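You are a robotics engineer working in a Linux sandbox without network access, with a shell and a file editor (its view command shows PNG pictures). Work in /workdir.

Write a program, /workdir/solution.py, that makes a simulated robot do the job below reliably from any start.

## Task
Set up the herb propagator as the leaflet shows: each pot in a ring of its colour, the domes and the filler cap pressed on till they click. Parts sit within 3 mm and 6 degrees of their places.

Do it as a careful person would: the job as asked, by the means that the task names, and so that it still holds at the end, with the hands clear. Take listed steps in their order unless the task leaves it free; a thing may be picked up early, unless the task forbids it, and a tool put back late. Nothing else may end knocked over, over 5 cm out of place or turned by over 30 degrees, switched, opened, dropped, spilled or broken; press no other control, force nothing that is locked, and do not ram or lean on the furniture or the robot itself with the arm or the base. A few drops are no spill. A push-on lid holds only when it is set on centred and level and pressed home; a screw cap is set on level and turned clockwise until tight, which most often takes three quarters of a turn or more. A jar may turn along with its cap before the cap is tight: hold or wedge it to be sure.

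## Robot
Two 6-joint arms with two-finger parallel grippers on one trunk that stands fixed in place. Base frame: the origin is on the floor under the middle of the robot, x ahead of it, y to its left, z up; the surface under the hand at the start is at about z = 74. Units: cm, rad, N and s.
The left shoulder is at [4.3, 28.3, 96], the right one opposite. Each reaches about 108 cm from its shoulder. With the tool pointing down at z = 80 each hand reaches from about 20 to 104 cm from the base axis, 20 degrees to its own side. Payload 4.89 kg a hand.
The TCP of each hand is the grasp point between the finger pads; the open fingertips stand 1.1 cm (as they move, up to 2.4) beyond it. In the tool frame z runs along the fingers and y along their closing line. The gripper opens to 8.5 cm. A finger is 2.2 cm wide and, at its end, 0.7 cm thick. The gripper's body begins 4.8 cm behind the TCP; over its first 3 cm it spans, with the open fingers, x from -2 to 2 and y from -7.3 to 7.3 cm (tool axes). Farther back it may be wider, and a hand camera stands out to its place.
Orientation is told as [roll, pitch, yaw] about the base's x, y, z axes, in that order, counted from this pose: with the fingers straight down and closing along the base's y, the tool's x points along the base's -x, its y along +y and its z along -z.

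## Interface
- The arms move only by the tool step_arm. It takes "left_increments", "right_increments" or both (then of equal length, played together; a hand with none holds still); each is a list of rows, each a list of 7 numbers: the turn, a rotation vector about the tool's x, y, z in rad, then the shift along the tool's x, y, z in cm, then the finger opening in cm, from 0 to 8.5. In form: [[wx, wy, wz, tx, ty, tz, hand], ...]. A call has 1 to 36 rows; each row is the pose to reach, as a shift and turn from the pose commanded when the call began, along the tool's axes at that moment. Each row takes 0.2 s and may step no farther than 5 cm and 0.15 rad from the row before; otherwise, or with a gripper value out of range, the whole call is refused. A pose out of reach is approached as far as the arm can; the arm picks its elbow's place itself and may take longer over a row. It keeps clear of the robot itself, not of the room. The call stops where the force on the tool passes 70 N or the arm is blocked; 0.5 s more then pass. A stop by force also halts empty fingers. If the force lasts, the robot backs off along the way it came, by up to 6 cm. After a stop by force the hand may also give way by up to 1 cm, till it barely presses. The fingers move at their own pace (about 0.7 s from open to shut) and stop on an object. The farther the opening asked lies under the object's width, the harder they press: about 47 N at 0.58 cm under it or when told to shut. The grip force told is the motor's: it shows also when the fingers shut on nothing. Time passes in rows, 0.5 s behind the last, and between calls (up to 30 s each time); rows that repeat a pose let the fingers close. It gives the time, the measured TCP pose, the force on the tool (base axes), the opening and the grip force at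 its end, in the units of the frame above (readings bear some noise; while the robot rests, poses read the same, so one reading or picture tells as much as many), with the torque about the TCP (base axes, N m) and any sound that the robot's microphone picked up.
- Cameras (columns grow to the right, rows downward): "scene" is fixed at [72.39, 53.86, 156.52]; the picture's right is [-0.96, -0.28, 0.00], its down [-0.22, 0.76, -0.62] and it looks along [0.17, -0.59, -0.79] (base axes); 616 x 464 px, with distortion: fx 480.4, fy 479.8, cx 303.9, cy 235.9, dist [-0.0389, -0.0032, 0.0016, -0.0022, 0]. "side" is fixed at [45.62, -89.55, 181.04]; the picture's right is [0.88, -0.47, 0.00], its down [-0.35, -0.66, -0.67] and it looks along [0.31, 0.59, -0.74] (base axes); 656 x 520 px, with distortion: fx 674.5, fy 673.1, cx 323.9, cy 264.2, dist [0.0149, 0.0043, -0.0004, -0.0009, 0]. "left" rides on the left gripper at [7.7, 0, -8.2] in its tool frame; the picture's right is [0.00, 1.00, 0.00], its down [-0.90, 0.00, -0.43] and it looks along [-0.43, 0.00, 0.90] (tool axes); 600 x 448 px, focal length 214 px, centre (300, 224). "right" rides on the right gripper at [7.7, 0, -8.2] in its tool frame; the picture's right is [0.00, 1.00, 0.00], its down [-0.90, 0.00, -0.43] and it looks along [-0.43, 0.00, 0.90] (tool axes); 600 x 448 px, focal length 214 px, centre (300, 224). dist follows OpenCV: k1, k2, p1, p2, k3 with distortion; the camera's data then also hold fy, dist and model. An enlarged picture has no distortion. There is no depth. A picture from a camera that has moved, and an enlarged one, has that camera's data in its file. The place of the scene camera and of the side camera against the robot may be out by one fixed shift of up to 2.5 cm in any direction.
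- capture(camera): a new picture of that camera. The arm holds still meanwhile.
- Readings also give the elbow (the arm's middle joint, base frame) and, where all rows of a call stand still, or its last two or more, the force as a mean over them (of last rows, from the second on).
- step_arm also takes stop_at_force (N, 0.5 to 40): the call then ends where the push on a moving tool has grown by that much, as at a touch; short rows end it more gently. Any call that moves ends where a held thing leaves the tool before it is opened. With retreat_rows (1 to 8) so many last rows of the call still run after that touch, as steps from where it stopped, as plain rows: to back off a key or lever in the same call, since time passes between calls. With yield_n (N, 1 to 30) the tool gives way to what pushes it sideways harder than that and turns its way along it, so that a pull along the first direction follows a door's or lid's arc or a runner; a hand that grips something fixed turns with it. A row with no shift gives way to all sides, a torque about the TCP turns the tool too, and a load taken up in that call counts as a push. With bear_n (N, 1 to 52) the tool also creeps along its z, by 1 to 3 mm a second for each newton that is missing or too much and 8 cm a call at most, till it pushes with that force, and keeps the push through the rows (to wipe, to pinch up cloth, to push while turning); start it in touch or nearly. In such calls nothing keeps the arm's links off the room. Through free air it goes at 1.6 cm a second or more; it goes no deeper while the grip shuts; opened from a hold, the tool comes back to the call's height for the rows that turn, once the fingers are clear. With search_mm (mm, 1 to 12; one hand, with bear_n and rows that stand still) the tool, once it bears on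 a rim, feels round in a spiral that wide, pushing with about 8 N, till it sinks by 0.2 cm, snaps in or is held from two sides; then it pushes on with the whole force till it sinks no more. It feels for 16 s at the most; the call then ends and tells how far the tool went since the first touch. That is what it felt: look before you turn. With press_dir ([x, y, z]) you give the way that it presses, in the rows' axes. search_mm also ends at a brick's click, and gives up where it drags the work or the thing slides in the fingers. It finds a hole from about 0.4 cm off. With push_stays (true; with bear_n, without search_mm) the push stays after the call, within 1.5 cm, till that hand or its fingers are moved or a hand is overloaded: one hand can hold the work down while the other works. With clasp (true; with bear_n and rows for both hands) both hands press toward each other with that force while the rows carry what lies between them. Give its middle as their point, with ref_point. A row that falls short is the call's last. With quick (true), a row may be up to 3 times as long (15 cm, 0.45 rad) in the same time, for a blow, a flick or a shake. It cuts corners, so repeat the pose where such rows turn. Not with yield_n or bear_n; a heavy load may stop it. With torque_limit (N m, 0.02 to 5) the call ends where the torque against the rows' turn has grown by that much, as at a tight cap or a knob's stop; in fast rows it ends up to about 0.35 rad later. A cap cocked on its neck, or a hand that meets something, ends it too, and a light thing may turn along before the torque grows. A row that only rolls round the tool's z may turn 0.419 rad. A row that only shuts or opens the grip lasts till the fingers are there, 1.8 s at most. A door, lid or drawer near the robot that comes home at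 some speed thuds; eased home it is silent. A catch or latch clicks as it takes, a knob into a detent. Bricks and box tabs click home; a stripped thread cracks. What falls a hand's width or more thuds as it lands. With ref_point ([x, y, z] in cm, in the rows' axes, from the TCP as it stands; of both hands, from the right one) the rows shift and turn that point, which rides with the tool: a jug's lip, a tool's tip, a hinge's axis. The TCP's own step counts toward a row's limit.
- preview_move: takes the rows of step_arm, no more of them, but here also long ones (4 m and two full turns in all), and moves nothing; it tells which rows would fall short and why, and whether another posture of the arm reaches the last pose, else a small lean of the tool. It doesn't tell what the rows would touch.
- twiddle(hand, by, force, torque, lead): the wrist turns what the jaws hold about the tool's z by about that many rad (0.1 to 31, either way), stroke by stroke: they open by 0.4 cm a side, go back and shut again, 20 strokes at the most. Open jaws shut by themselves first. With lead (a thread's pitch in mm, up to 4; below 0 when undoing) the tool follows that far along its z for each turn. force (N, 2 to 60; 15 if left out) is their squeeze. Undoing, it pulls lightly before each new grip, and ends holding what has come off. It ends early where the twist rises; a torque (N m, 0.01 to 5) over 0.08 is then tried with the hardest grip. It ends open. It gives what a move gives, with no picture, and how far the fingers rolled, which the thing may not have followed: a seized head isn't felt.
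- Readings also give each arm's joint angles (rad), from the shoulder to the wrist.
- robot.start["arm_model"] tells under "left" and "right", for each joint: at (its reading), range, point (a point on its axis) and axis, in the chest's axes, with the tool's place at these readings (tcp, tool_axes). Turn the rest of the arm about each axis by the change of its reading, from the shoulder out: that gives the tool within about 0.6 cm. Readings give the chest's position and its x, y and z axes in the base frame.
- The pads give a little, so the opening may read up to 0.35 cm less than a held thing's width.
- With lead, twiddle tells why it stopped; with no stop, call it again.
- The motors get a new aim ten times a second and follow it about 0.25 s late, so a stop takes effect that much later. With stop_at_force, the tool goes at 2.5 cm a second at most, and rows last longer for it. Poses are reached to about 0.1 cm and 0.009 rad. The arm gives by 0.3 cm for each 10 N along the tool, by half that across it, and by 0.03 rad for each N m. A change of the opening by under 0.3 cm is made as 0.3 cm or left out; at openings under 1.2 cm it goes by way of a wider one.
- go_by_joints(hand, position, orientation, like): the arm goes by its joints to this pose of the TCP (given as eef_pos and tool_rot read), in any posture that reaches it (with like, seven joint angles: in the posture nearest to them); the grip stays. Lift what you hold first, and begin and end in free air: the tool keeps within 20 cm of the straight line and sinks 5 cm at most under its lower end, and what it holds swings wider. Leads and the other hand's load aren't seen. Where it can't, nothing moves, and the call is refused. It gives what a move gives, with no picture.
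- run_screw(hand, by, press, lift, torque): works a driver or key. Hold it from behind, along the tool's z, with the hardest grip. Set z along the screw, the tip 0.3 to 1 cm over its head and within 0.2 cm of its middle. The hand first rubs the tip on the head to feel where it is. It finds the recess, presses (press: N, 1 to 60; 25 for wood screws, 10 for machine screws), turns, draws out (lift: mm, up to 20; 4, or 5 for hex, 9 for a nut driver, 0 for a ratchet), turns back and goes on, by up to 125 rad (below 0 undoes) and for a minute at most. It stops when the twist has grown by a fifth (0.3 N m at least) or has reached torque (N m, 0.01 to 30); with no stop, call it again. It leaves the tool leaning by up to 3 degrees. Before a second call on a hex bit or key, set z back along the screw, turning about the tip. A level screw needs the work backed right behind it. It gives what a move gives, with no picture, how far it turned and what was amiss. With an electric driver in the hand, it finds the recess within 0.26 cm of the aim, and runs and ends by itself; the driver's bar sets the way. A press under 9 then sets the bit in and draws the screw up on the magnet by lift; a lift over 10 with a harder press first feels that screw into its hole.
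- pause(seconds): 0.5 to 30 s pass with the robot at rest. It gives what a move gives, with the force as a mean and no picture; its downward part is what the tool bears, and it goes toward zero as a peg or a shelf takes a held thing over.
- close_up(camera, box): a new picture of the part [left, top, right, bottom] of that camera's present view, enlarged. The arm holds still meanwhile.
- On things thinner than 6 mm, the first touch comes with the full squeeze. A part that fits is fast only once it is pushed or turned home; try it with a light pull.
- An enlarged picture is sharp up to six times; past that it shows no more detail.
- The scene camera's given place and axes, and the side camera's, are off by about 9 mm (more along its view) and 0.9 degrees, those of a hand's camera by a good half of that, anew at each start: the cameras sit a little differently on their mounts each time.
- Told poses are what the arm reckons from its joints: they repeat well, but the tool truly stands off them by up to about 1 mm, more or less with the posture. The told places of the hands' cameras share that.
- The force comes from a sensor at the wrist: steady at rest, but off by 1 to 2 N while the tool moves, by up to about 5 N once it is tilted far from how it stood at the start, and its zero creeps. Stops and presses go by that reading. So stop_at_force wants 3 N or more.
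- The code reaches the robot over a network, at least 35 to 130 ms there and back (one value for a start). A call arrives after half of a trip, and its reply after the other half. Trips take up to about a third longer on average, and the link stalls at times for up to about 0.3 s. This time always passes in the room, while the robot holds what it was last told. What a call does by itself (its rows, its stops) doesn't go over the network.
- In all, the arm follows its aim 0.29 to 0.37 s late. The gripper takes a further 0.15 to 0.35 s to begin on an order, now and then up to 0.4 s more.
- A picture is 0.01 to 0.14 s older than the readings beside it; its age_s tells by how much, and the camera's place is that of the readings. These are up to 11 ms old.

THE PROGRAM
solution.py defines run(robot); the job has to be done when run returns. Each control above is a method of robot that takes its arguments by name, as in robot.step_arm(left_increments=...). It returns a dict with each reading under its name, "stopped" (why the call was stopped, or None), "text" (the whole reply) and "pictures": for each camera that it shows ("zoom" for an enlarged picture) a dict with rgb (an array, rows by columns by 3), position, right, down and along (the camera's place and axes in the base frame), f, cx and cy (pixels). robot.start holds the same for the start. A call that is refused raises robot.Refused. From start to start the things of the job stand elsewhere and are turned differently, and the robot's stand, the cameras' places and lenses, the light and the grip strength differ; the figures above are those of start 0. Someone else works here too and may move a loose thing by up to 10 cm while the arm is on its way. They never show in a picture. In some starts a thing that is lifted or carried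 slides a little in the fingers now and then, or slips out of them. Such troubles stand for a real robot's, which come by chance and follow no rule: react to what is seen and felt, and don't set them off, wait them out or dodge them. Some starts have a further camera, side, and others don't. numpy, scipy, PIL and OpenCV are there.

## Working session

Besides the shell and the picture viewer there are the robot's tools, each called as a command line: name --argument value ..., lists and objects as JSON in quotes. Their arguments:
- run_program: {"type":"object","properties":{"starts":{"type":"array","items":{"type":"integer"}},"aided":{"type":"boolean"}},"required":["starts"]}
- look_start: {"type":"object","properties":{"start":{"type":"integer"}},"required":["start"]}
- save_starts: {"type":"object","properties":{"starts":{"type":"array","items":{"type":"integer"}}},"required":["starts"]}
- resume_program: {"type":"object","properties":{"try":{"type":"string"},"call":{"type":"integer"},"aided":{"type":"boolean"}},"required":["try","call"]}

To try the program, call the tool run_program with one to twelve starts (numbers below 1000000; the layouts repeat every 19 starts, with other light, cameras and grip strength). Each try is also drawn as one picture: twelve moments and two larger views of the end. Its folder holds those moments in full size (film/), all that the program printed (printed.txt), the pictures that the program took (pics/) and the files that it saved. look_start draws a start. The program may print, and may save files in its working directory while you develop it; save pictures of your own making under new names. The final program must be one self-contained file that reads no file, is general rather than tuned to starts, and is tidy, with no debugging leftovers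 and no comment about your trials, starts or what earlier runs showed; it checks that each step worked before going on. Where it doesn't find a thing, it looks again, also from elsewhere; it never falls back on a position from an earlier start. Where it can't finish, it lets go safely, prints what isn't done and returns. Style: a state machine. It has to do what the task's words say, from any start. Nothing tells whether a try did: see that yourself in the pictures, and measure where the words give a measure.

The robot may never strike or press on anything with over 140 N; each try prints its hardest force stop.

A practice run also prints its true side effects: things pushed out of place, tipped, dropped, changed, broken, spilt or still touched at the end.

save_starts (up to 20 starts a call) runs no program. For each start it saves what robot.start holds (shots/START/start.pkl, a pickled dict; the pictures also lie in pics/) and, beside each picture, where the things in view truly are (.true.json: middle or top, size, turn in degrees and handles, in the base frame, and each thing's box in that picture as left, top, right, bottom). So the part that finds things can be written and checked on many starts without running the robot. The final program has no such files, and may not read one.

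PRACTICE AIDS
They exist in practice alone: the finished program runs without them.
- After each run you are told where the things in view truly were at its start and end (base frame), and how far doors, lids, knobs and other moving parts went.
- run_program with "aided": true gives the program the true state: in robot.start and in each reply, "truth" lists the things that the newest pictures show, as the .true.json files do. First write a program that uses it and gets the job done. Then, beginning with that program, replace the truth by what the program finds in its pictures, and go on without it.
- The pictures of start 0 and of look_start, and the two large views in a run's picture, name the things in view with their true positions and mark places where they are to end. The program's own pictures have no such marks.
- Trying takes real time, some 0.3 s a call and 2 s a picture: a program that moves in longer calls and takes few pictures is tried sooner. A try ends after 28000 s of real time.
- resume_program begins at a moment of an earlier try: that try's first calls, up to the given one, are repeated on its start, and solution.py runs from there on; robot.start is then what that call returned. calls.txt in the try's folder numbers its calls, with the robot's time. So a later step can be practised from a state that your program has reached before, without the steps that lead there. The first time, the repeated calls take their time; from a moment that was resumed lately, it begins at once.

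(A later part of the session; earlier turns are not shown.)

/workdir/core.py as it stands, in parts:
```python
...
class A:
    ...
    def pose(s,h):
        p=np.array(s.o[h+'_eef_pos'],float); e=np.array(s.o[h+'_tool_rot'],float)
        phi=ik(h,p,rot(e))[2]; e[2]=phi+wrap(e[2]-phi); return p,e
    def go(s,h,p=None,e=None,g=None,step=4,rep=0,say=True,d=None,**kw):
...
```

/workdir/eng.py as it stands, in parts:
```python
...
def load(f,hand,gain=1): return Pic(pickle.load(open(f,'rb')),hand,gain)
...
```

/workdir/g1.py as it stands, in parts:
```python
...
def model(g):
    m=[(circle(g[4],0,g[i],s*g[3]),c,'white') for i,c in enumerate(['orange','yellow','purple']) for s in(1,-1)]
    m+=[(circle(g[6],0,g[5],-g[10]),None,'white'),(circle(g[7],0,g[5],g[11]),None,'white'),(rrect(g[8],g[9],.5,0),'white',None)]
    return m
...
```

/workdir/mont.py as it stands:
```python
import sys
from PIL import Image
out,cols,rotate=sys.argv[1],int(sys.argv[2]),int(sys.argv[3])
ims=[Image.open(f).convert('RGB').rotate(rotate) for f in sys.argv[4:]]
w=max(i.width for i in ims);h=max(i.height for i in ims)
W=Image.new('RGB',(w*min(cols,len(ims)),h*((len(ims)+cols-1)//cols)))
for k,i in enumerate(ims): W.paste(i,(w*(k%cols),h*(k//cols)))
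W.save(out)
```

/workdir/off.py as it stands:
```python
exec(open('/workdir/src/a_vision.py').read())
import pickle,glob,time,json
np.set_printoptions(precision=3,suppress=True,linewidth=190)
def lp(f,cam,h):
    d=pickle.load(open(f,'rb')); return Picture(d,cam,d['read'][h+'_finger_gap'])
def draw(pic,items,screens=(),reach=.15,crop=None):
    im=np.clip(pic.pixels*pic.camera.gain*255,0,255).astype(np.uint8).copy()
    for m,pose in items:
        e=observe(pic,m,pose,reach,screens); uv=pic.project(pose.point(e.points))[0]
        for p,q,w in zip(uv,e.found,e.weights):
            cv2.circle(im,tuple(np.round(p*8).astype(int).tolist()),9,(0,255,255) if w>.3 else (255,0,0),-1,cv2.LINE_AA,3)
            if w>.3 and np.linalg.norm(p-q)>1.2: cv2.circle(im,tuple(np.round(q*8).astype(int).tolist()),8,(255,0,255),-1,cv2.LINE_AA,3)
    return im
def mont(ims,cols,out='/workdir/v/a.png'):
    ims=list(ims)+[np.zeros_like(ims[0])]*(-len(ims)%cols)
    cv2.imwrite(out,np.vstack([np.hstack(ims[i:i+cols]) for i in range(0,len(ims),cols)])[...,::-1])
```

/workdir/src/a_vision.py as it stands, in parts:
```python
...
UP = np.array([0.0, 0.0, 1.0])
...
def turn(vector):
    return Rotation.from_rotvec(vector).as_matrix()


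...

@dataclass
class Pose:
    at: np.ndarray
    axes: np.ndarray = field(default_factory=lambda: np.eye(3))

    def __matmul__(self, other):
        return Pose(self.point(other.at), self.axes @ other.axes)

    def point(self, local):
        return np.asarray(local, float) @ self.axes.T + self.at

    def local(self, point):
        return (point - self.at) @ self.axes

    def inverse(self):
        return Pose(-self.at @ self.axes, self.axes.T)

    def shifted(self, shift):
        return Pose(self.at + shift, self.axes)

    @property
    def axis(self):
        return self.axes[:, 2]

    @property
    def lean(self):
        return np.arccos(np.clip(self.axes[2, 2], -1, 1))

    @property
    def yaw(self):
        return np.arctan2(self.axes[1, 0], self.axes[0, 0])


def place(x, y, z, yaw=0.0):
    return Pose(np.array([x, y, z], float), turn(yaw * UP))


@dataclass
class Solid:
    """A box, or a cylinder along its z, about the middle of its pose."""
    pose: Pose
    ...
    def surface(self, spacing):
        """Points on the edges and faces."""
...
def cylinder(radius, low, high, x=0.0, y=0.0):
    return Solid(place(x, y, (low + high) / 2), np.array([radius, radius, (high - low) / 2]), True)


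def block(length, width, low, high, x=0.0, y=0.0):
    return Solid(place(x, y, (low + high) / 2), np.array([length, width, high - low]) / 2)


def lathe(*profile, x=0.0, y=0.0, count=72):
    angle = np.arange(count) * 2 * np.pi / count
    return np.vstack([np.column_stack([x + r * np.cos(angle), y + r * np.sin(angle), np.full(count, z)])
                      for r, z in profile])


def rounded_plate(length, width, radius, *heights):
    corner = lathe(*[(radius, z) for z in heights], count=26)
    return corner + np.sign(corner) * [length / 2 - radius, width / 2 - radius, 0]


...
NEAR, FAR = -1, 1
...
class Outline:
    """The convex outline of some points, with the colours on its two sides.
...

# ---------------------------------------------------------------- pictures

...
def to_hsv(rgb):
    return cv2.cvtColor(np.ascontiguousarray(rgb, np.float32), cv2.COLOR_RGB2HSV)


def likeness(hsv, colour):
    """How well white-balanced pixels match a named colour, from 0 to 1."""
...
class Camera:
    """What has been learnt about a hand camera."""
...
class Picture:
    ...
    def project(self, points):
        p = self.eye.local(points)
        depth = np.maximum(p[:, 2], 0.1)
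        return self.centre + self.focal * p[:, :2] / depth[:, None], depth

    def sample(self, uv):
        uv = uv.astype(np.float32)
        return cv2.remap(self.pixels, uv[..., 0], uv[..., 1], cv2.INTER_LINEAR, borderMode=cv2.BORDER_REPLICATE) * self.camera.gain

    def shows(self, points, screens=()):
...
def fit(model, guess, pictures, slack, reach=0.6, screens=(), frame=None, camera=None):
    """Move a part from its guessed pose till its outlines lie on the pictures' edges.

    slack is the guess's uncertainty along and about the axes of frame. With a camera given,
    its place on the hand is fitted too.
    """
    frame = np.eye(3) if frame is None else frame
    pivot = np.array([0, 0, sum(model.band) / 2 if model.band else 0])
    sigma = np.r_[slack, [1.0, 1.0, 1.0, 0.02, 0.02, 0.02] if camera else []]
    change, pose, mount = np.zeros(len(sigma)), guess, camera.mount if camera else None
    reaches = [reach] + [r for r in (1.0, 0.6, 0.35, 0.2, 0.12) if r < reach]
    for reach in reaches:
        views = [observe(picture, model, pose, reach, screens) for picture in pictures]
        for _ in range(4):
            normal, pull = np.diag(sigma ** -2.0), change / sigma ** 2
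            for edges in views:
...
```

View /workdir/v/m1.png

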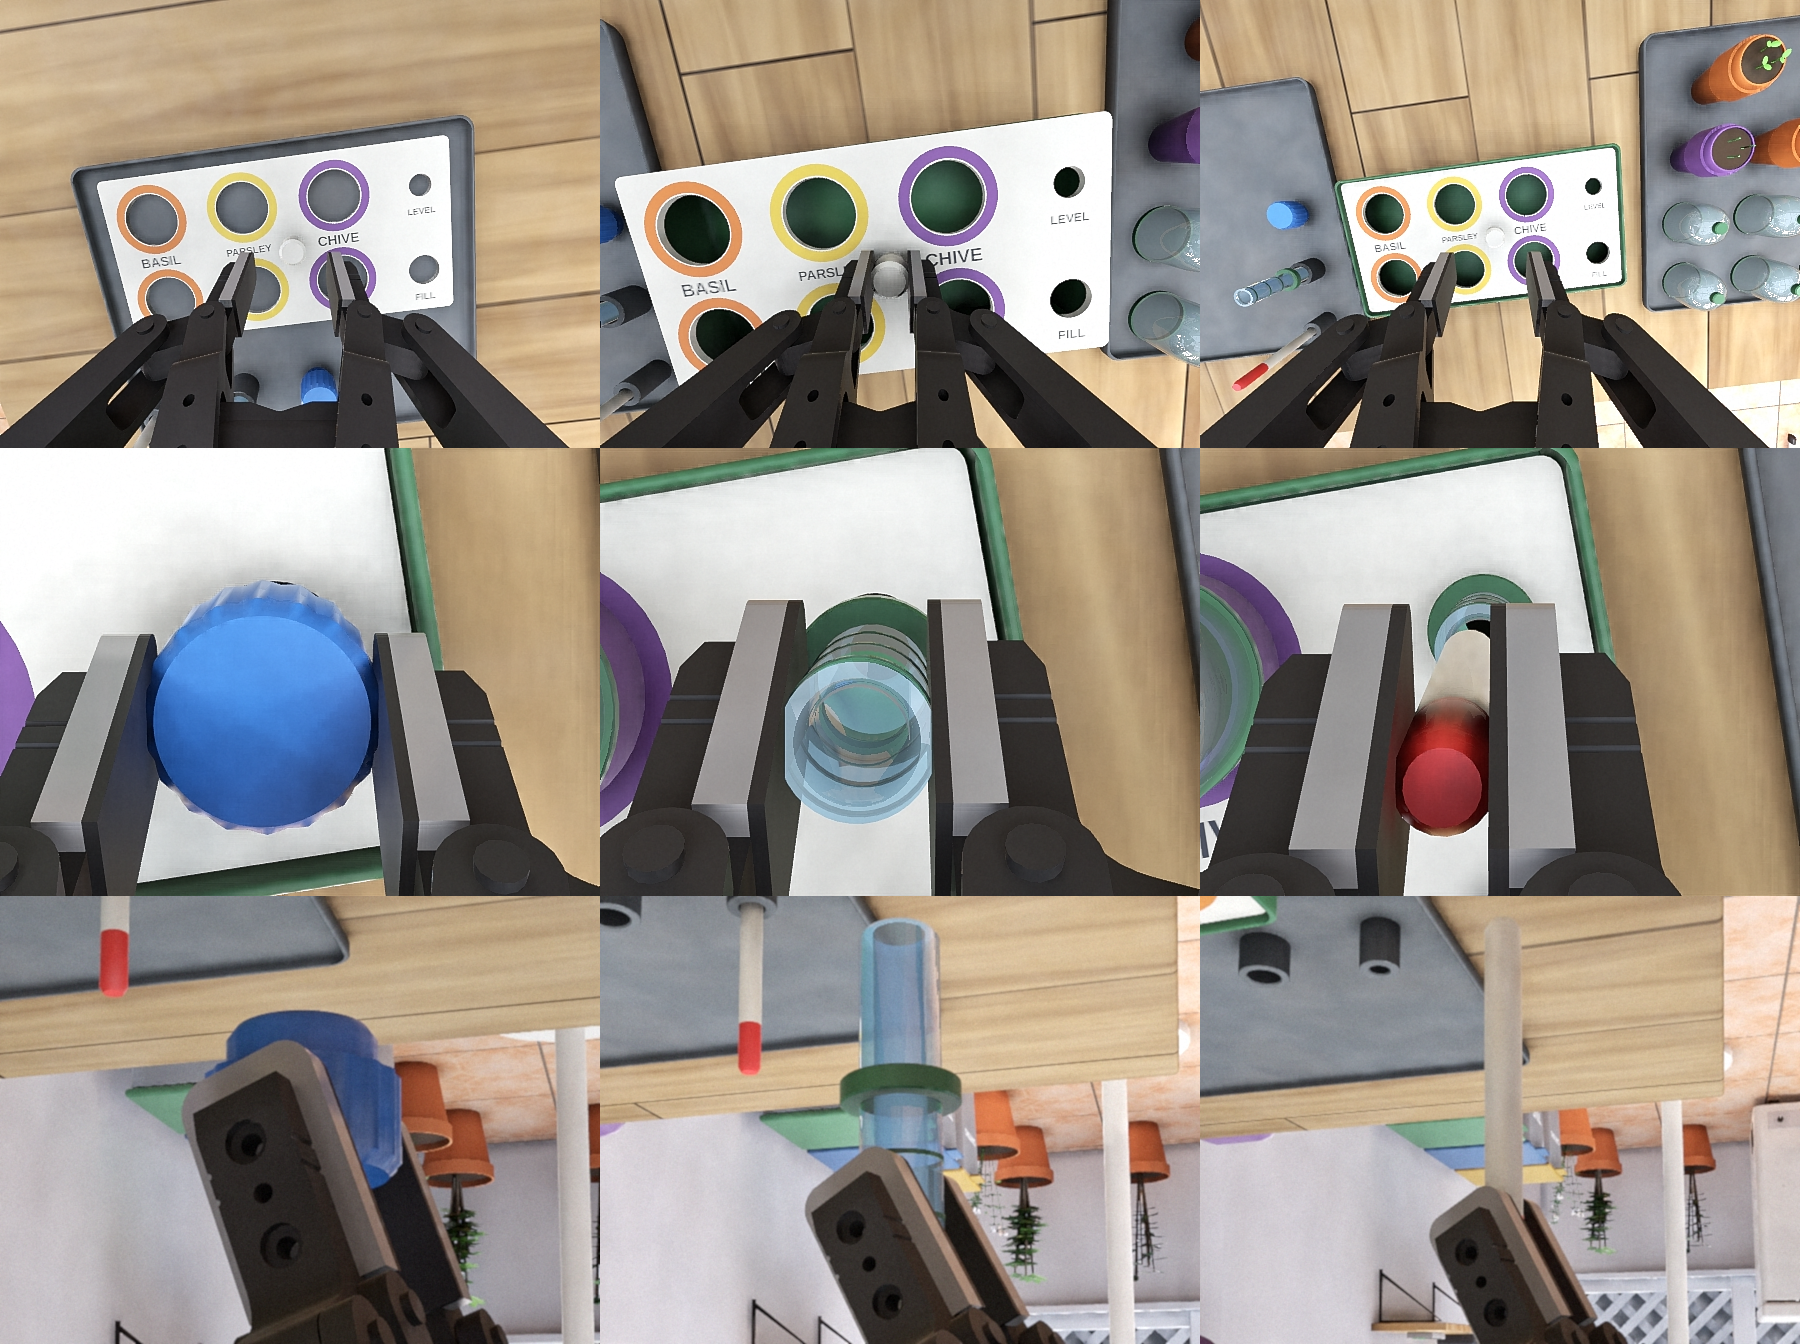

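```bash
cd /workdir; cp src/a_vision.py v/a_vision_old.py; python - <<'EOF'
s=open('src/a_vision.py').read()
a=s.index('@dataclass\nclass Model:'); b=s.index('# ---------------------------------------------------------------- pictures')
new='''@dataclass
class Marks:
    """What gives a part away in a top view: (colour, weight, x, y) at one height, blurred."""
    height: float
    blur: float
    points: list
    yaws: tuple = (0.0,)


def ring_of(colour, weight, radius):
    return [(colour, weight / 8, x, y) for x, y, _ in lathe((radius, 0), count=8)]


def spot(colour, height, radius):
    return Marks(height, 0.25, ring_of(colour, 1, 0.6 * radius) + ring_of(colour, -1, 1.5 * radius + 0.9))


@dataclass
class Model:
    """A kind of part, with its z along its axis.

    band is the stretch of the axis that the pads may hold, width the part's width there and
    squeeze how much narrower the fingers are told to go. In its place it reaches down by
    depth into what takes it.
    """
    name: str
    outlines: list
    solids: list
    marks: Marks
    band: tuple = (0.0, 0.0)
    width: float = 0.0
    squeeze: float = 1.0
    depth: float = 0.0
    grip_x: float = 0.0
    clicks: bool = False

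    @property
    def points(self):
        return np.vstack([solid.surface(3.0) for solid in self.solids])

    def placed(self, pose):
        return [solid.placed(pose) for solid in self.solids]


RINGS = [(colour, x, y) for colour, x in (("orange", -10.4), ("yellow", -2.8), ("purple", 4.8)) for y in (3.6, -3.6)]
FILL, LEVEL = (11.8, -3.6), (11.8, 3.6)
DECK_THICKNESS = 0.4
LEDGE_HEIGHT = 3.8


def trough_model():
    """The trough's frame is that of the deck on its ledges."""
    outline = Outline(rounded_plate(29.2, 15.2, 0.8, 0.1 - LEDGE_HEIGHT, 0.3), "green", count=200)
    walls = [block(29.2, 0.3, -LEDGE_HEIGHT, 0.4, y=y) for y in (7.45, -7.45)]
    walls += [block(0.3, 15.2, -LEDGE_HEIGHT, 0.4, x=x) for x in (14.45, -14.45)]
    marks = [("green", weight / 26, x, y) for weight, margin in ((1, -1.5), (-1, 2.5))
             for x, y, _ in rounded_plate(29.2 + 2 * margin, 15.2 + 2 * margin, 5.0, 0)]
    return Model("trough", [outline], walls, Marks(-1.5, 1.0, marks, np.radians(np.arange(-180, 0, 4))))


def deck_model():
    knob = cylinder(1.0, 0, 2.5, x=1.0)
    outlines = [Outline(lathe((2.9, 0), x=x, y=y), colour, "pale", (knob,), True) for colour, x, y in RINGS]
    outlines += [Outline(lathe((radius, 0), x=x, y=y), "darker", "pale", (), True, NEAR, 24)
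                 for radius, (x, y) in ((1.3, FILL), (0.9, LEVEL))]
    outlines.append(Outline(rounded_plate(28.4, 14.4, 0.5, 0.0), "lighter", None, (), True, FAR, 120))
    marks = [(colour, 0.25, x, y) for colour, x, y in RINGS]
    marks += [("pale", 0.06, x, y) for x, y in ((-6.6, 0), (1, 0), (8.6, 0), (12, 0), (9.2, 5.5), (9.2, -5.5))]
    return Model("deck", outlines, [block(28.4, 14.4, -DECK_THICKNESS, 0), knob],
                 Marks(0, 1.6, marks, np.radians(np.arange(-180, 180, 4))), (0.45, 2.4), 2.0, depth=0.8, grip_x=1.0)


def pot_model(colour):
    body, collar, neck = cylinder(1.9, 0, 3.0), cylinder(2.4, 3.0, 4.8), cylinder(2.1, 4.8, 5.4)
    outlines = [Outline(lathe((1.55, 0.0), (1.95, 3.0)), colour, apart=(collar,)),
                Outline(lathe((2.4, 3.0), (2.4, 4.8)), colour, apart=(body, neck)),
                Outline(lathe((2.15, 5.0), (2.0, 5.4)), colour, apart=(collar,)),
                Outline(lathe((1.85, 5.4)), "soil", colour, (), True, NEAR),
                Outline(lathe((1.85, 5.25)), "soil", colour, (), True, FAR)]
    marks = Marks(5.2, 0.25, ring_of(colour, 0.9, 2.15) + ring_of("soil", 0.4, 1.3) + ring_of(colour, -0.6, 4.0))
    return Model(colour + " pot", outlines, [body, collar, neck, cylinder(1.5, 5.4, 6.6)], marks, (3.25, 4.8), 4.8, 0.3, 3.0)


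def dome_model():
    wall, top, knob = cylinder(2.4, 0.3, 3.0), cylinder(1.8, 3.0, 4.2), cylinder(0.62, 4.2, 4.8)
    outlines = [Outline(lathe((0.64, 4.35), (0.64, 4.75), (0.6, 4.8)), "green"),
                Outline(lathe((2.45, 0.0), (2.45, 0.25)), "green", apart=(wall, top), count=72)]
    return Model("dome", outlines, [cylinder(2.45, 0, 3.0), top, knob], spot("green", 4.7, 0.62),
                 (0.45, 2.6), 4.85, 0.4, 0.6, clicks=True)


def cap_model():
    plug, head = cylinder(1.17, 0, 0.8), cylinder(1.6, 0.8, 2.4)
    outlines = [Outline(lathe((1.6, 0.8), (1.6, 2.1), (1.4, 2.4)), "blue", apart=(plug,), count=72),
                Outline(lathe((1.17, 0.0), (1.17, 0.8)), "blue", apart=(head,))]
    return Model("filler cap", outlines, [plug, head], spot("blue", 2.0, 1.5), (1.1, 2.35), 3.2, depth=0.8, clicks=True)


def tube_model():
    lower, flange, upper = cylinder(0.83, 0, 3.2), cylinder(1.25, 3.2, 3.65), cylinder(0.83, 3.65, 7.6)
    outlines = [Outline(lathe((1.25, 3.2), (1.25, 3.65)), "green", apart=(upper,)),
                Outline(lathe((0.825, 3.65), (0.825, 7.6)), "glass", apart=(flange,)),
                Outline(lathe((0.825, 0.0), (0.825, 3.2)), "glass", apart=(flange, upper))]
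    marks = Marks(3.5, 0.25, ring_of("green", 1.4, 1.05) + ring_of("green", -1, 2.6))
    return Model("gauge tube", outlines, [lower, flange, upper], marks, (5.4, 7.5), 1.65, depth=3.2)


def float_model():
    shaft, tip = cylinder(0.5, 0, 7.9), cylinder(0.5, 7.9, 9.9)
    outlines = [Outline(lathe((0.48, 7.9), (0.48, 9.7), (0.36, 9.9)), "red"),
                Outline(lathe((0.5, 0.0), (0.5, 7.9)), "grey", apart=(tip,), count=72)]
    return Model("float", outlines, [shaft, tip], spot("red", 9.0, 0.5), (8.1, 9.75), 1.0, depth=7.8)


TROUGH, DECK, DOME, CAP, TUBE, FLOAT = trough_model(), deck_model(), dome_model(), cap_model(), tube_model(), float_model()
POTS = {colour: pot_model(colour) for colour in ("orange", "yellow", "purple")}


'''
s=s[:a]+new+s[b:]
s=s.replace("pivot = np.array([0, 0, sum(model.band) / 2 if model.band else 0])","pivot = np.array([0, 0, sum(model.band) / 2])")
s+='''

# ---------------------------------------------------------------- finding parts

CELL = 0.25
WORK_AREA = np.stack(np.meshgrid(np.arange(56, 118, CELL), np.arange(-72, 72, CELL), indexing="ij"), -1)


def top_view(picture, height):
    """The work area's colours, were everything at the given height."""
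    points = np.dstack([WORK_AREA, np.full(WORK_AREA.shape[:2], height)])
    uv, depth = picture.project(points.reshape(-1, 3))
    inside = (depth > 1) & (uv > 0).all(1) & (uv < picture.size).all(1)
    view = picture.sample(np.clip(uv, 0, 2000).reshape(WORK_AREA.shape))
    return to_hsv(view), inside.reshape(view.shape[:2])


def sightings(model, picture, height, count):
    """The poses, likeliest first, at which an upright part with its origin at that height may be."""
    marks = model.marks
    hsv, inside = top_view(picture, height + marks.height)
    maps = {colour: cv2.GaussianBlur(likeness(hsv, colour) * inside, (0, 0), marks.blur / CELL)
            for colour in {point[0] for point in marks.points}}
    best, best_yaw = np.zeros((2, *inside.shape), np.float32)
    for yaw in marks.yaws:
        score = np.zeros_like(best)
        for colour, weight, x, y in marks.points:
            shift = np.round(turn(yaw * UP)[:2, :2] @ [x, y] / CELL).astype(int)
            score += weight * np.roll(maps[colour], -shift, (0, 1))
        best_yaw[score > best] = yaw
        best = np.maximum(best, score)
    peaks = np.argwhere((best > 0.25) & (best == ndimage.maximum_filter(best, 11)))
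    peaks = sorted(map(tuple, peaks), key=lambda cell: -best[cell])[:count]
    return [place(*WORK_AREA[cell], height, best_yaw[cell]) for cell in peaks]


def white_gain(picture, deck=None):
    """Gains that make the deck's white neutral or, till the deck is found, the palest things in view."""
    if deck is None:
        darkest = picture.pixels.min(2)
        white = picture.pixels[darkest >= np.percentile(darkest, 97)]
    else:
        points = deck.point([[x, y, 0] for x in (-13.6, -6.6, 8.6, 9.6, 13.6) for y in (-6.4, -5.8, -0.4, 0.4, 5.8, 6.4)])
        white = picture.sample(picture.project(points[picture.shows(points)])[0][None])[0] / picture.camera.gain
    return (0.92 / np.median(white, axis=0)).astype(np.float32)
'''
open('src/a_vision.py','w').write(s)
EOF
cat > g5.py <<'EOF'
exec(open('off.py').read())
import sys
for n in map(int,sys.argv[1:]):
    st=pickle.load(open(f'shots/{n}/start.pkl','rb')); T={}
    for f in glob.glob(f'shots/{n}/pics/*.true.json'):
        for t in json.load(open(f))['things']: T[t['name'],tuple(t['centre'])]=t
    T=list(T.values()); L=Camera(); p=Picture(st['pictures']['left'],L,8.5); L.gain=white_gain(p); out=[]
    for m,h,nm in ((DECK,74.8,'deck'),(TROUGH,77.8,'trough')):
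        t0=time.time(); c=sightings(m,p,h,3); t1=time.time(); fs=[fit(m,g,[p],[2,2,1,.01,.01,.1],2.0) for g in c]; t=[t for t in T if nm in t['name']][0]
        out.append(f"{nm} {t1-t0:.1f}s "+' '.join(f"[{(f.pose.at-t['centre'])[:2].round(1)} {np.degrees(f.pose.yaw)-t['yaw']:.0f} s{f.score:.2f}]" for f in fs))
        if m is DECK and fs: g2=white_gain(p,max(fs,key=lambda f:f.score).pose)
    print(n,L.gain.round(2),g2.round(2),*out)
EOF
python g5.py $(seq 0 18)
```

```text
0 [0.99 1.04 1.07] [1.89 1.81 1.74] deck 0.1s [[-11.8  31.5] -19 s0.05] [[-9.7 37.9] -6 s0.09] [[ 12.9 -65.2] -167 s0.17] trough 0.2s [[-4.6 -4.4] 41 s0.08] [[4.5 0. ] -22 s0.18] [[ 3.1 -0.6] 0 s0.69]
1 [1.14 1.2  1.18] [1.41 1.4  1.4 ] deck 0.1s [[-13.4  29.9] -4 s0.08] [[-20.6  31.8] 162 s0.09] [[-12.5  36.6] -10 s0.11] trough 0.2s [[ 0.1 -0.7] 0 s0.80] [[ 3.8 13.6] -50 s0.06] [[-3.8 16.4] 20 s0.07]
2 [1.28 1.27 1.24] [2.26 2.1  1.95] deck 0.1s [[ 12.4 -61.3] -139 s0.21] [[  8.  -67.9] 125 s0.06] [[  2.5 -66.5] -50 s0.03] trough 0.2s [[ 2.5 -2.1] -1 s0.66] [[ 6.9 15.5] -39 s0.10] [[-1.2 15.3] 28 s0.07]
3 [1.2  1.18 1.11] [1.54 1.46 1.47] deck 0.1s [[-12.5  26.5] 7 s0.06] [[-12.2  34.6] -13 s0.08] [[-19.   27.3] 172 s0.03] trough 0.2s [[ 0.4 -0.6] -0 s0.71] [[-13.9  -7.6] -85 s0.15] [[ 6.8 -5.4] -82 s0.28]
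4 [1.24 1.24 1.21] [1.43 1.43 1.35] deck 0.1s [[  3.  -72.5] 53 s0.07] [[-7.5 33.2] -6 s0.09] [[13.7 22.5] 132 s0.12] trough 0.2s [[ 1.2 -1. ] 3 s0.69] [[  4.6 -18.2] 30 s0.10] [[  3.6 -19.5] 13 s0.10]
5 [0.92 0.95 1.  ] [1.45 1.61 1.8 ] deck 0.1s [[ 10.3 -80.6] -68 s0.08] [[-8.8 33.6] -28 s0.03] [[-13.5  35.3] 167 s0.05] trough 0.2s [[ 0.2 -1.2] -0 s0.77] [[  3.3 -21.3] 19 s0.13] [[ 3.6 17.9] -25 s0.07]
6 [1.07 1.05 1.04] [1.19 1.24 1.36] deck 0.1s [[-11.6  35.3] -6 s0.07] [[-12.1  29.9] 9 s0.05] [[-19.6  30.8] 164 s0.09] trough 0.2s [[ 0.3 -0.8] -0 s0.87] [[6.1 1.9] 46 s0.11] [[ 6.9 11.4] -63 s0.12]
7 [1.14 1.13 1.13] [2.32 2.16 2.02] deck 0.1s [[ 12.8 -61.1] -152 s0.24] [[23.5 29.5] 167 s0.07] [[ 19.9 -90.4] 28 s0.09] trough 0.2s [[ 2.2 -1.5] 0 s0.71] [[9.  0.2] 58 s0.11] [[-5.4  8.2] 77 s0.07]
8 [0.92 0.93 0.92] [1.72 2.09 3.1 ] deck 0.1s [[ 11.  -82.1] -72 s0.08] [[ 15.3 -79.3] -44 s0.06] [[  2.4 -64.5] 148 s0.07] trough 0.2s [[ 1.4 -1.3] 0 s0.63] [[6.9 1.2] 48 s0.10] [[ 5.2 12.6] -44 s0.07]
9 [1.03 1.05 1.08] [1.36 1.38 1.44] deck 0.1s [[-10.4  35.4] -10 s0.09] [[12.3 26.9] 136 s0.04] [[-11.6  29.2] -12 s0.07] trough 0.2s [[ 0.2 -1. ] -0 s0.82] [[ 5.3 -0.8] 48 s0.15] [[6.7 8.3] -76 s0.18]
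10 [0.93 1.01 1.  ] [1.21 1.2  1.21] deck 0.1s [[-12.9  30.8] -14 s0.06] [[-18.9  32.8] 160 s0.06] [[-11.9  36.7] -6 s0.09] trough 0.2s [[ 0.5 -1.2] -1 s0.91] [[ 0.6 18.4] 0 s0.22] [[ 4.8 16.6] -39 s0.04]
11 [1.04 0.99 0.94] [1.25 1.19 1.16] deck 0.1s [[-13.7  34.3] -15 s0.09] [[-13.2  30.4] 7 s0.03] [[12.  26.2] 136 s0.00] trough 0.2s [[ 0.9 -0.2] -0 s0.90] [[ 5.1 14.4] -44 s0.06] [[6.6 3. ] 47 s0.12]
12 [1.15 1.18 1.19] [2.39 2.29 2.07] deck 0.1s [[  6.7 -68.8] 129 s0.08] [[ 11.2 -67. ] 103 s0.12] [[ 12.8 -65. ] 129 s0.16] trough 0.2s [[ 0.9 -0.4] -0 s0.94] [[  3.2 -19.5] 18 s0.11] [[  4.7 -17.9] 33 s0.14]
13 [1.04 1.11 1.11] [1.44 1.81 1.91] deck 0.1s [[-13.1  34.8] -3 s0.08] [[  0.8 -77.4] -123 s0.08] [[-13.2  29.5] -8 s0.07] trough 0.2s [[ 1.5 -1.4] 0 s0.79] [[ 4.6 15.2] -43 s0.06] [[ 0.8 17.3] 1 s0.25]
14 [1.16 1.16 1.13] [1.39 1.39 1.36] deck 0.1s [[-8. 30.] -12 s0.08] [[  0.2 -63.1] 139 s0.05] [[11.4 20.9] 135 s0.13] trough 0.2s [[ 0.9 -1.8] 4 s0.72] [[ 3.  17.6] -27 s0.08] [[-17.3 -10.9] -88 s0.04]
15 [1.09 1.06 1.02] [2.54 2.06 2.07] deck 0.1s [[  2.5 -76.8] -164 s0.06] [[13.5 26. ] 136 s0.00] [[  3.6 -64.7] 127 s0.06] trough 0.2s [[ 0.9 -0.7] -1 s0.92] [[6.1 1.8] 51 s0.10] [[ 6.6 11.7] -61 s0.08]
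16 [1.16 1.23 1.23] [1.47 1.44 1.44] deck 0.1s [[  8.6 -77.2] -49 s0.08] [[-11.1  31.5] -4 s0.09] [[-12.4  27.9] -20 s0.07] trough 0.2s [[ 0.7 -0.1] -1 s0.91] [[ 4.4 16.5] -37 s0.09] [[ 0.6 17. ] -0 s0.28]
17 [1.08 1.14 1.16] [1.66 1.57 1.82] deck 0.1s [[ 12.8 -76.1] -138 s0.30] [[  5.8 -82.3] 46 s0.05] [[-17.8  23.4] -166 s0.04] trough 0.2s [[1.8 0.6] 9 s0.26] [[ 0.1 -0. ] -0 s0.89] [[  2.4 -15.1] -8 s0.18]
18 [0.92 0.93 1.08] [1.11 1.14 1.27] deck 0.1s [[ 10.8 -79. ] 97 s0.04] [[  9.6 -82.1] -100 s0.08] [[16.4 24.9] 135 s0.14] trough 0.2s [[ 1.8 -0.2] 1 s0.67] [[  3.2 -18.5] 17 s0.10] [[ -7.4 -13.3] -55 s0.04]
```

```bash
cd /workdir; python mont.py v/m1.png 3 180 shots/{0,1,5,8,13,18}/pics/000_left.png
```

```text
(no output)
```

View /workdir/v/m1.png

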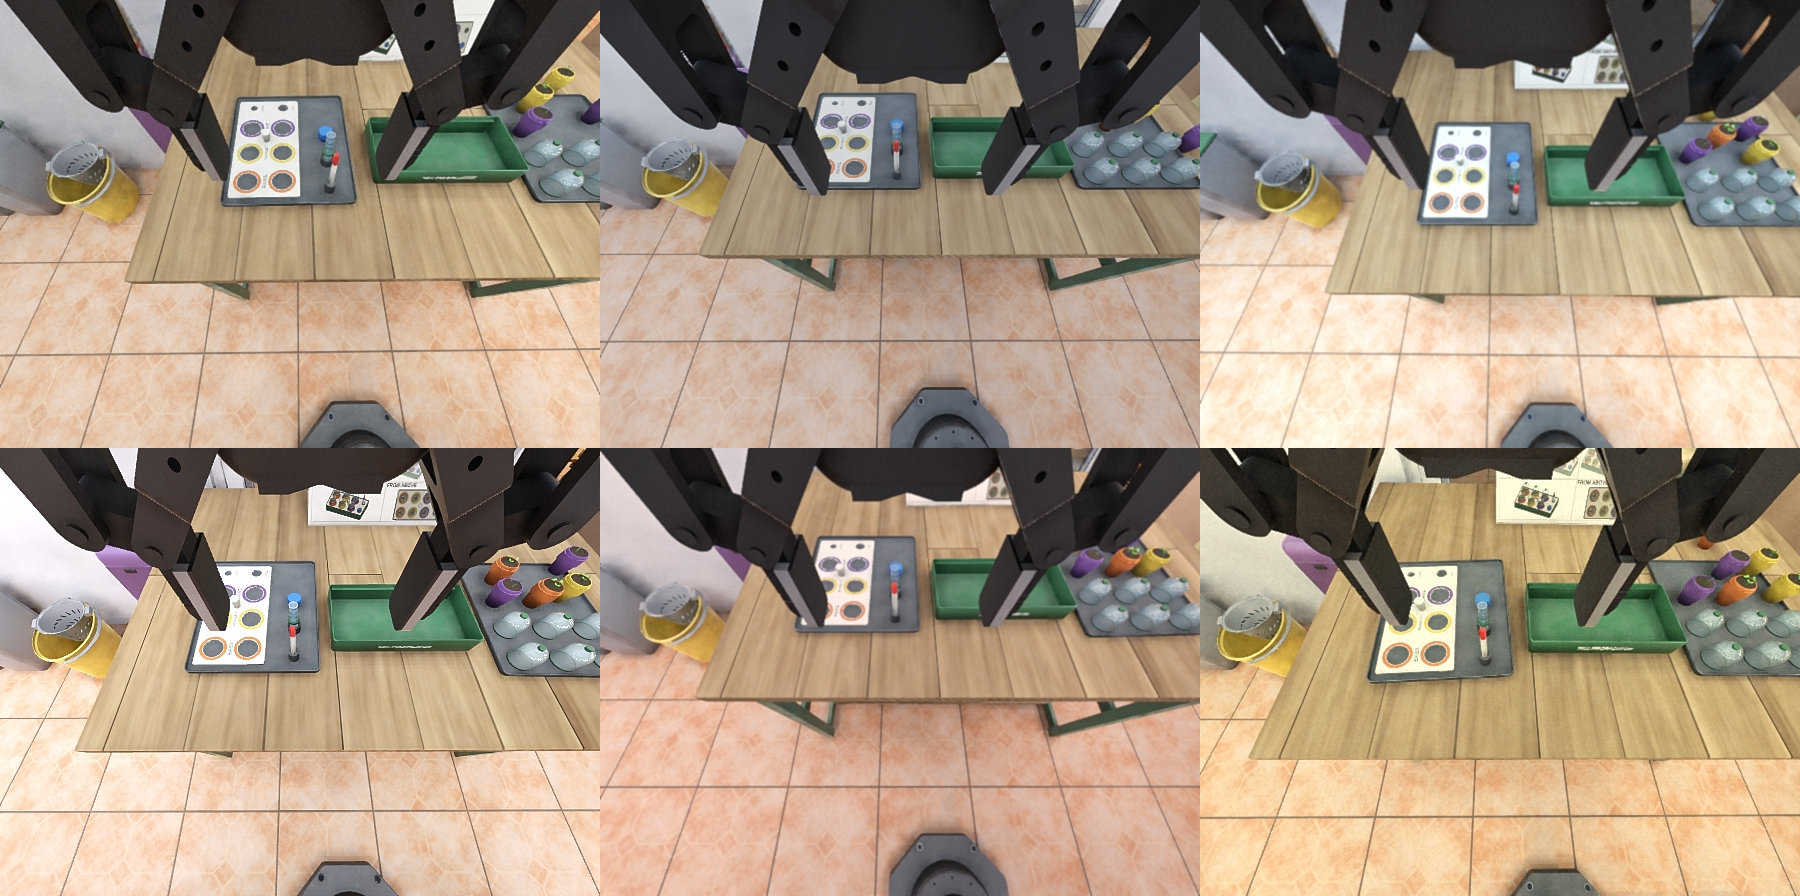

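```bash
cd /workdir; python - <<'EOF'
s=open('src/a_vision.py').read()
s=s.replace('''        score = np.zeros_like(best)
        for colour, weight, x, y in marks.points:
            shift = np.round(turn(yaw * UP)[:2, :2] @ [x, y] / CELL).astype(int)
            score += weight * np.roll(maps[colour], -shift, (0, 1))
''','''        sums, axes = dict.fromkeys(maps, 0), turn(yaw * UP)[:2, :2]
        for colour, weight, x, y in marks.points:
            sums[colour] += weight * np.roll(maps[colour], -np.round(axes @ [x, y] / CELL).astype(int), (0, 1))
        score = np.clip(list(sums.values()), 0, 1.5).prod(0) ** (1 / len(sums))
''')
s=s.replace('''    marks = [(colour, 0.25, x, y) for colour, x, y in RINGS]
    marks += [("pale", 0.06, x, y) for''','''    marks = [(colour, 2.0, x, y) for colour, x, y in RINGS]
    marks += [("pale", 0.2, x, y) for''')
s=s.replace('''ring_of(colour, 0.9, 2.15) + ring_of("soil", 0.4, 1.3) + ring_of(colour, -0.6, 4.0))''','''ring_of(colour, 1.2, 2.15) + ring_of("soil", 1, 1.3) + ring_of(colour, -0.5, 4.0))''')
open('src/a_vision.py','w').write(s)
EOF
python g5.py $(seq 0 18) | sed 's/trough.*//'
```

```text
0 [0.99 1.04 1.07] [1.79 1.61 1.61] deck 0.3s [[  7.6 -61. ] -139 s0.08] [[-4.1 26. ] 25 s0.04] [[-6.7 25.1] 10 s0.04] 
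1 [1.14 1.2  1.18] [1.79 1.61 1.61] deck 0.3s  
2 [1.28 1.27 1.24] [1.79 1.61 1.61] deck 0.3s  
3 [1.2  1.18 1.11] [2.39 3.05 1.76] deck 0.3s [[ 15.6 -82.3] -69 s0.09] 
4 [1.24 1.24 1.21] [2.6  2.39 2.18] deck 0.2s [[  1.7 -69.6] 169 s0.07] [[ 1.5 25.3] 36 s0.02] 
5 [0.92 0.95 1.  ] [1.22 1.39 1.69] deck 0.3s [[ 10.6 -81.1] -67 s0.08] [[ 17.3 -77.8] -70 s0.13] [[  4.8 -67.5] 123 s0.04] 
6 [1.07 1.05 1.04] [1.54 1.77 1.91] deck 0.2s [[ 13.5 -84.9] -69 s0.11] [[  9.2 -74.6] 136 s0.05] [[  5.9 -72.1] 133 s0.10] 
7 [1.14 1.13 1.13] [2.57 2.24 2.33] deck 0.3s [[ 11.4 -64.7] 99 s0.15] [[ 18.3 -87.5] -40 s0.09] [[ 4.4 27.9] 31 s0.03] 
8 [0.92 0.93 0.92] [1.68 1.99 2.82] deck 0.3s [[ 11.2 -82.4] -72 s0.06] [[ 10.6 -78.6] -22 s0.06] [[  2.  -68.5] 130 s0.05] 
9 [1.03 1.05 1.08] [2.18 2.14 1.9 ] deck 0.3s [[ 14.  -78.5] -38 s0.11] [[-0.1 27.9] 34 s0.01] [[ 10.2 -76.6] -89 s0.08] 
10 [0.93 1.01 1.  ] [2.18 2.14 1.9 ] deck 0.3s  
11 [1.04 0.99 0.94] [2.18 2.14 1.9 ] deck 0.3s  
12 [1.15 1.18 1.19] [2.18 2.14 1.9 ] deck 0.2s  
13 [1.04 1.11 1.11] [2.03 1.99 1.99] deck 0.3s [[  4.  -68.4] 124 s0.10] [[  9.8 -75.8] -38 s0.10] [[-5.5 27.9] 14 s0.02] 
14 [1.16 1.16 1.13] [1.31 1.46 1.87] deck 0.2s [[-1.8 24.3] 25 s0.08] [[-1.3 26.6] 7 s0.06] [[ 11.3 -82.9] -42 s0.05] 
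15 [1.09 1.06 1.02] [2.19 1.79 1.72] deck 0.3s [[  4.3 -69.1] 129 s0.15] [[-3.4 27.8] 14 s0.02] 
16 [1.16 1.23 1.23] [1.86 2.11 2.18] deck 0.3s [[  8.7 -77.8] -50 s0.09] 
17 [1.08 1.14 1.16] [1.86 2.11 2.18] deck 0.3s  
18 [0.92 0.93 1.08] [2.16 2.   2.19] deck 0.3s [[  9.6 -76. ] -34 s0.03] [[ 11.2 -70.8] 161 s0.06] [[ 19.5 -78.8] 101 s0.02] 
```

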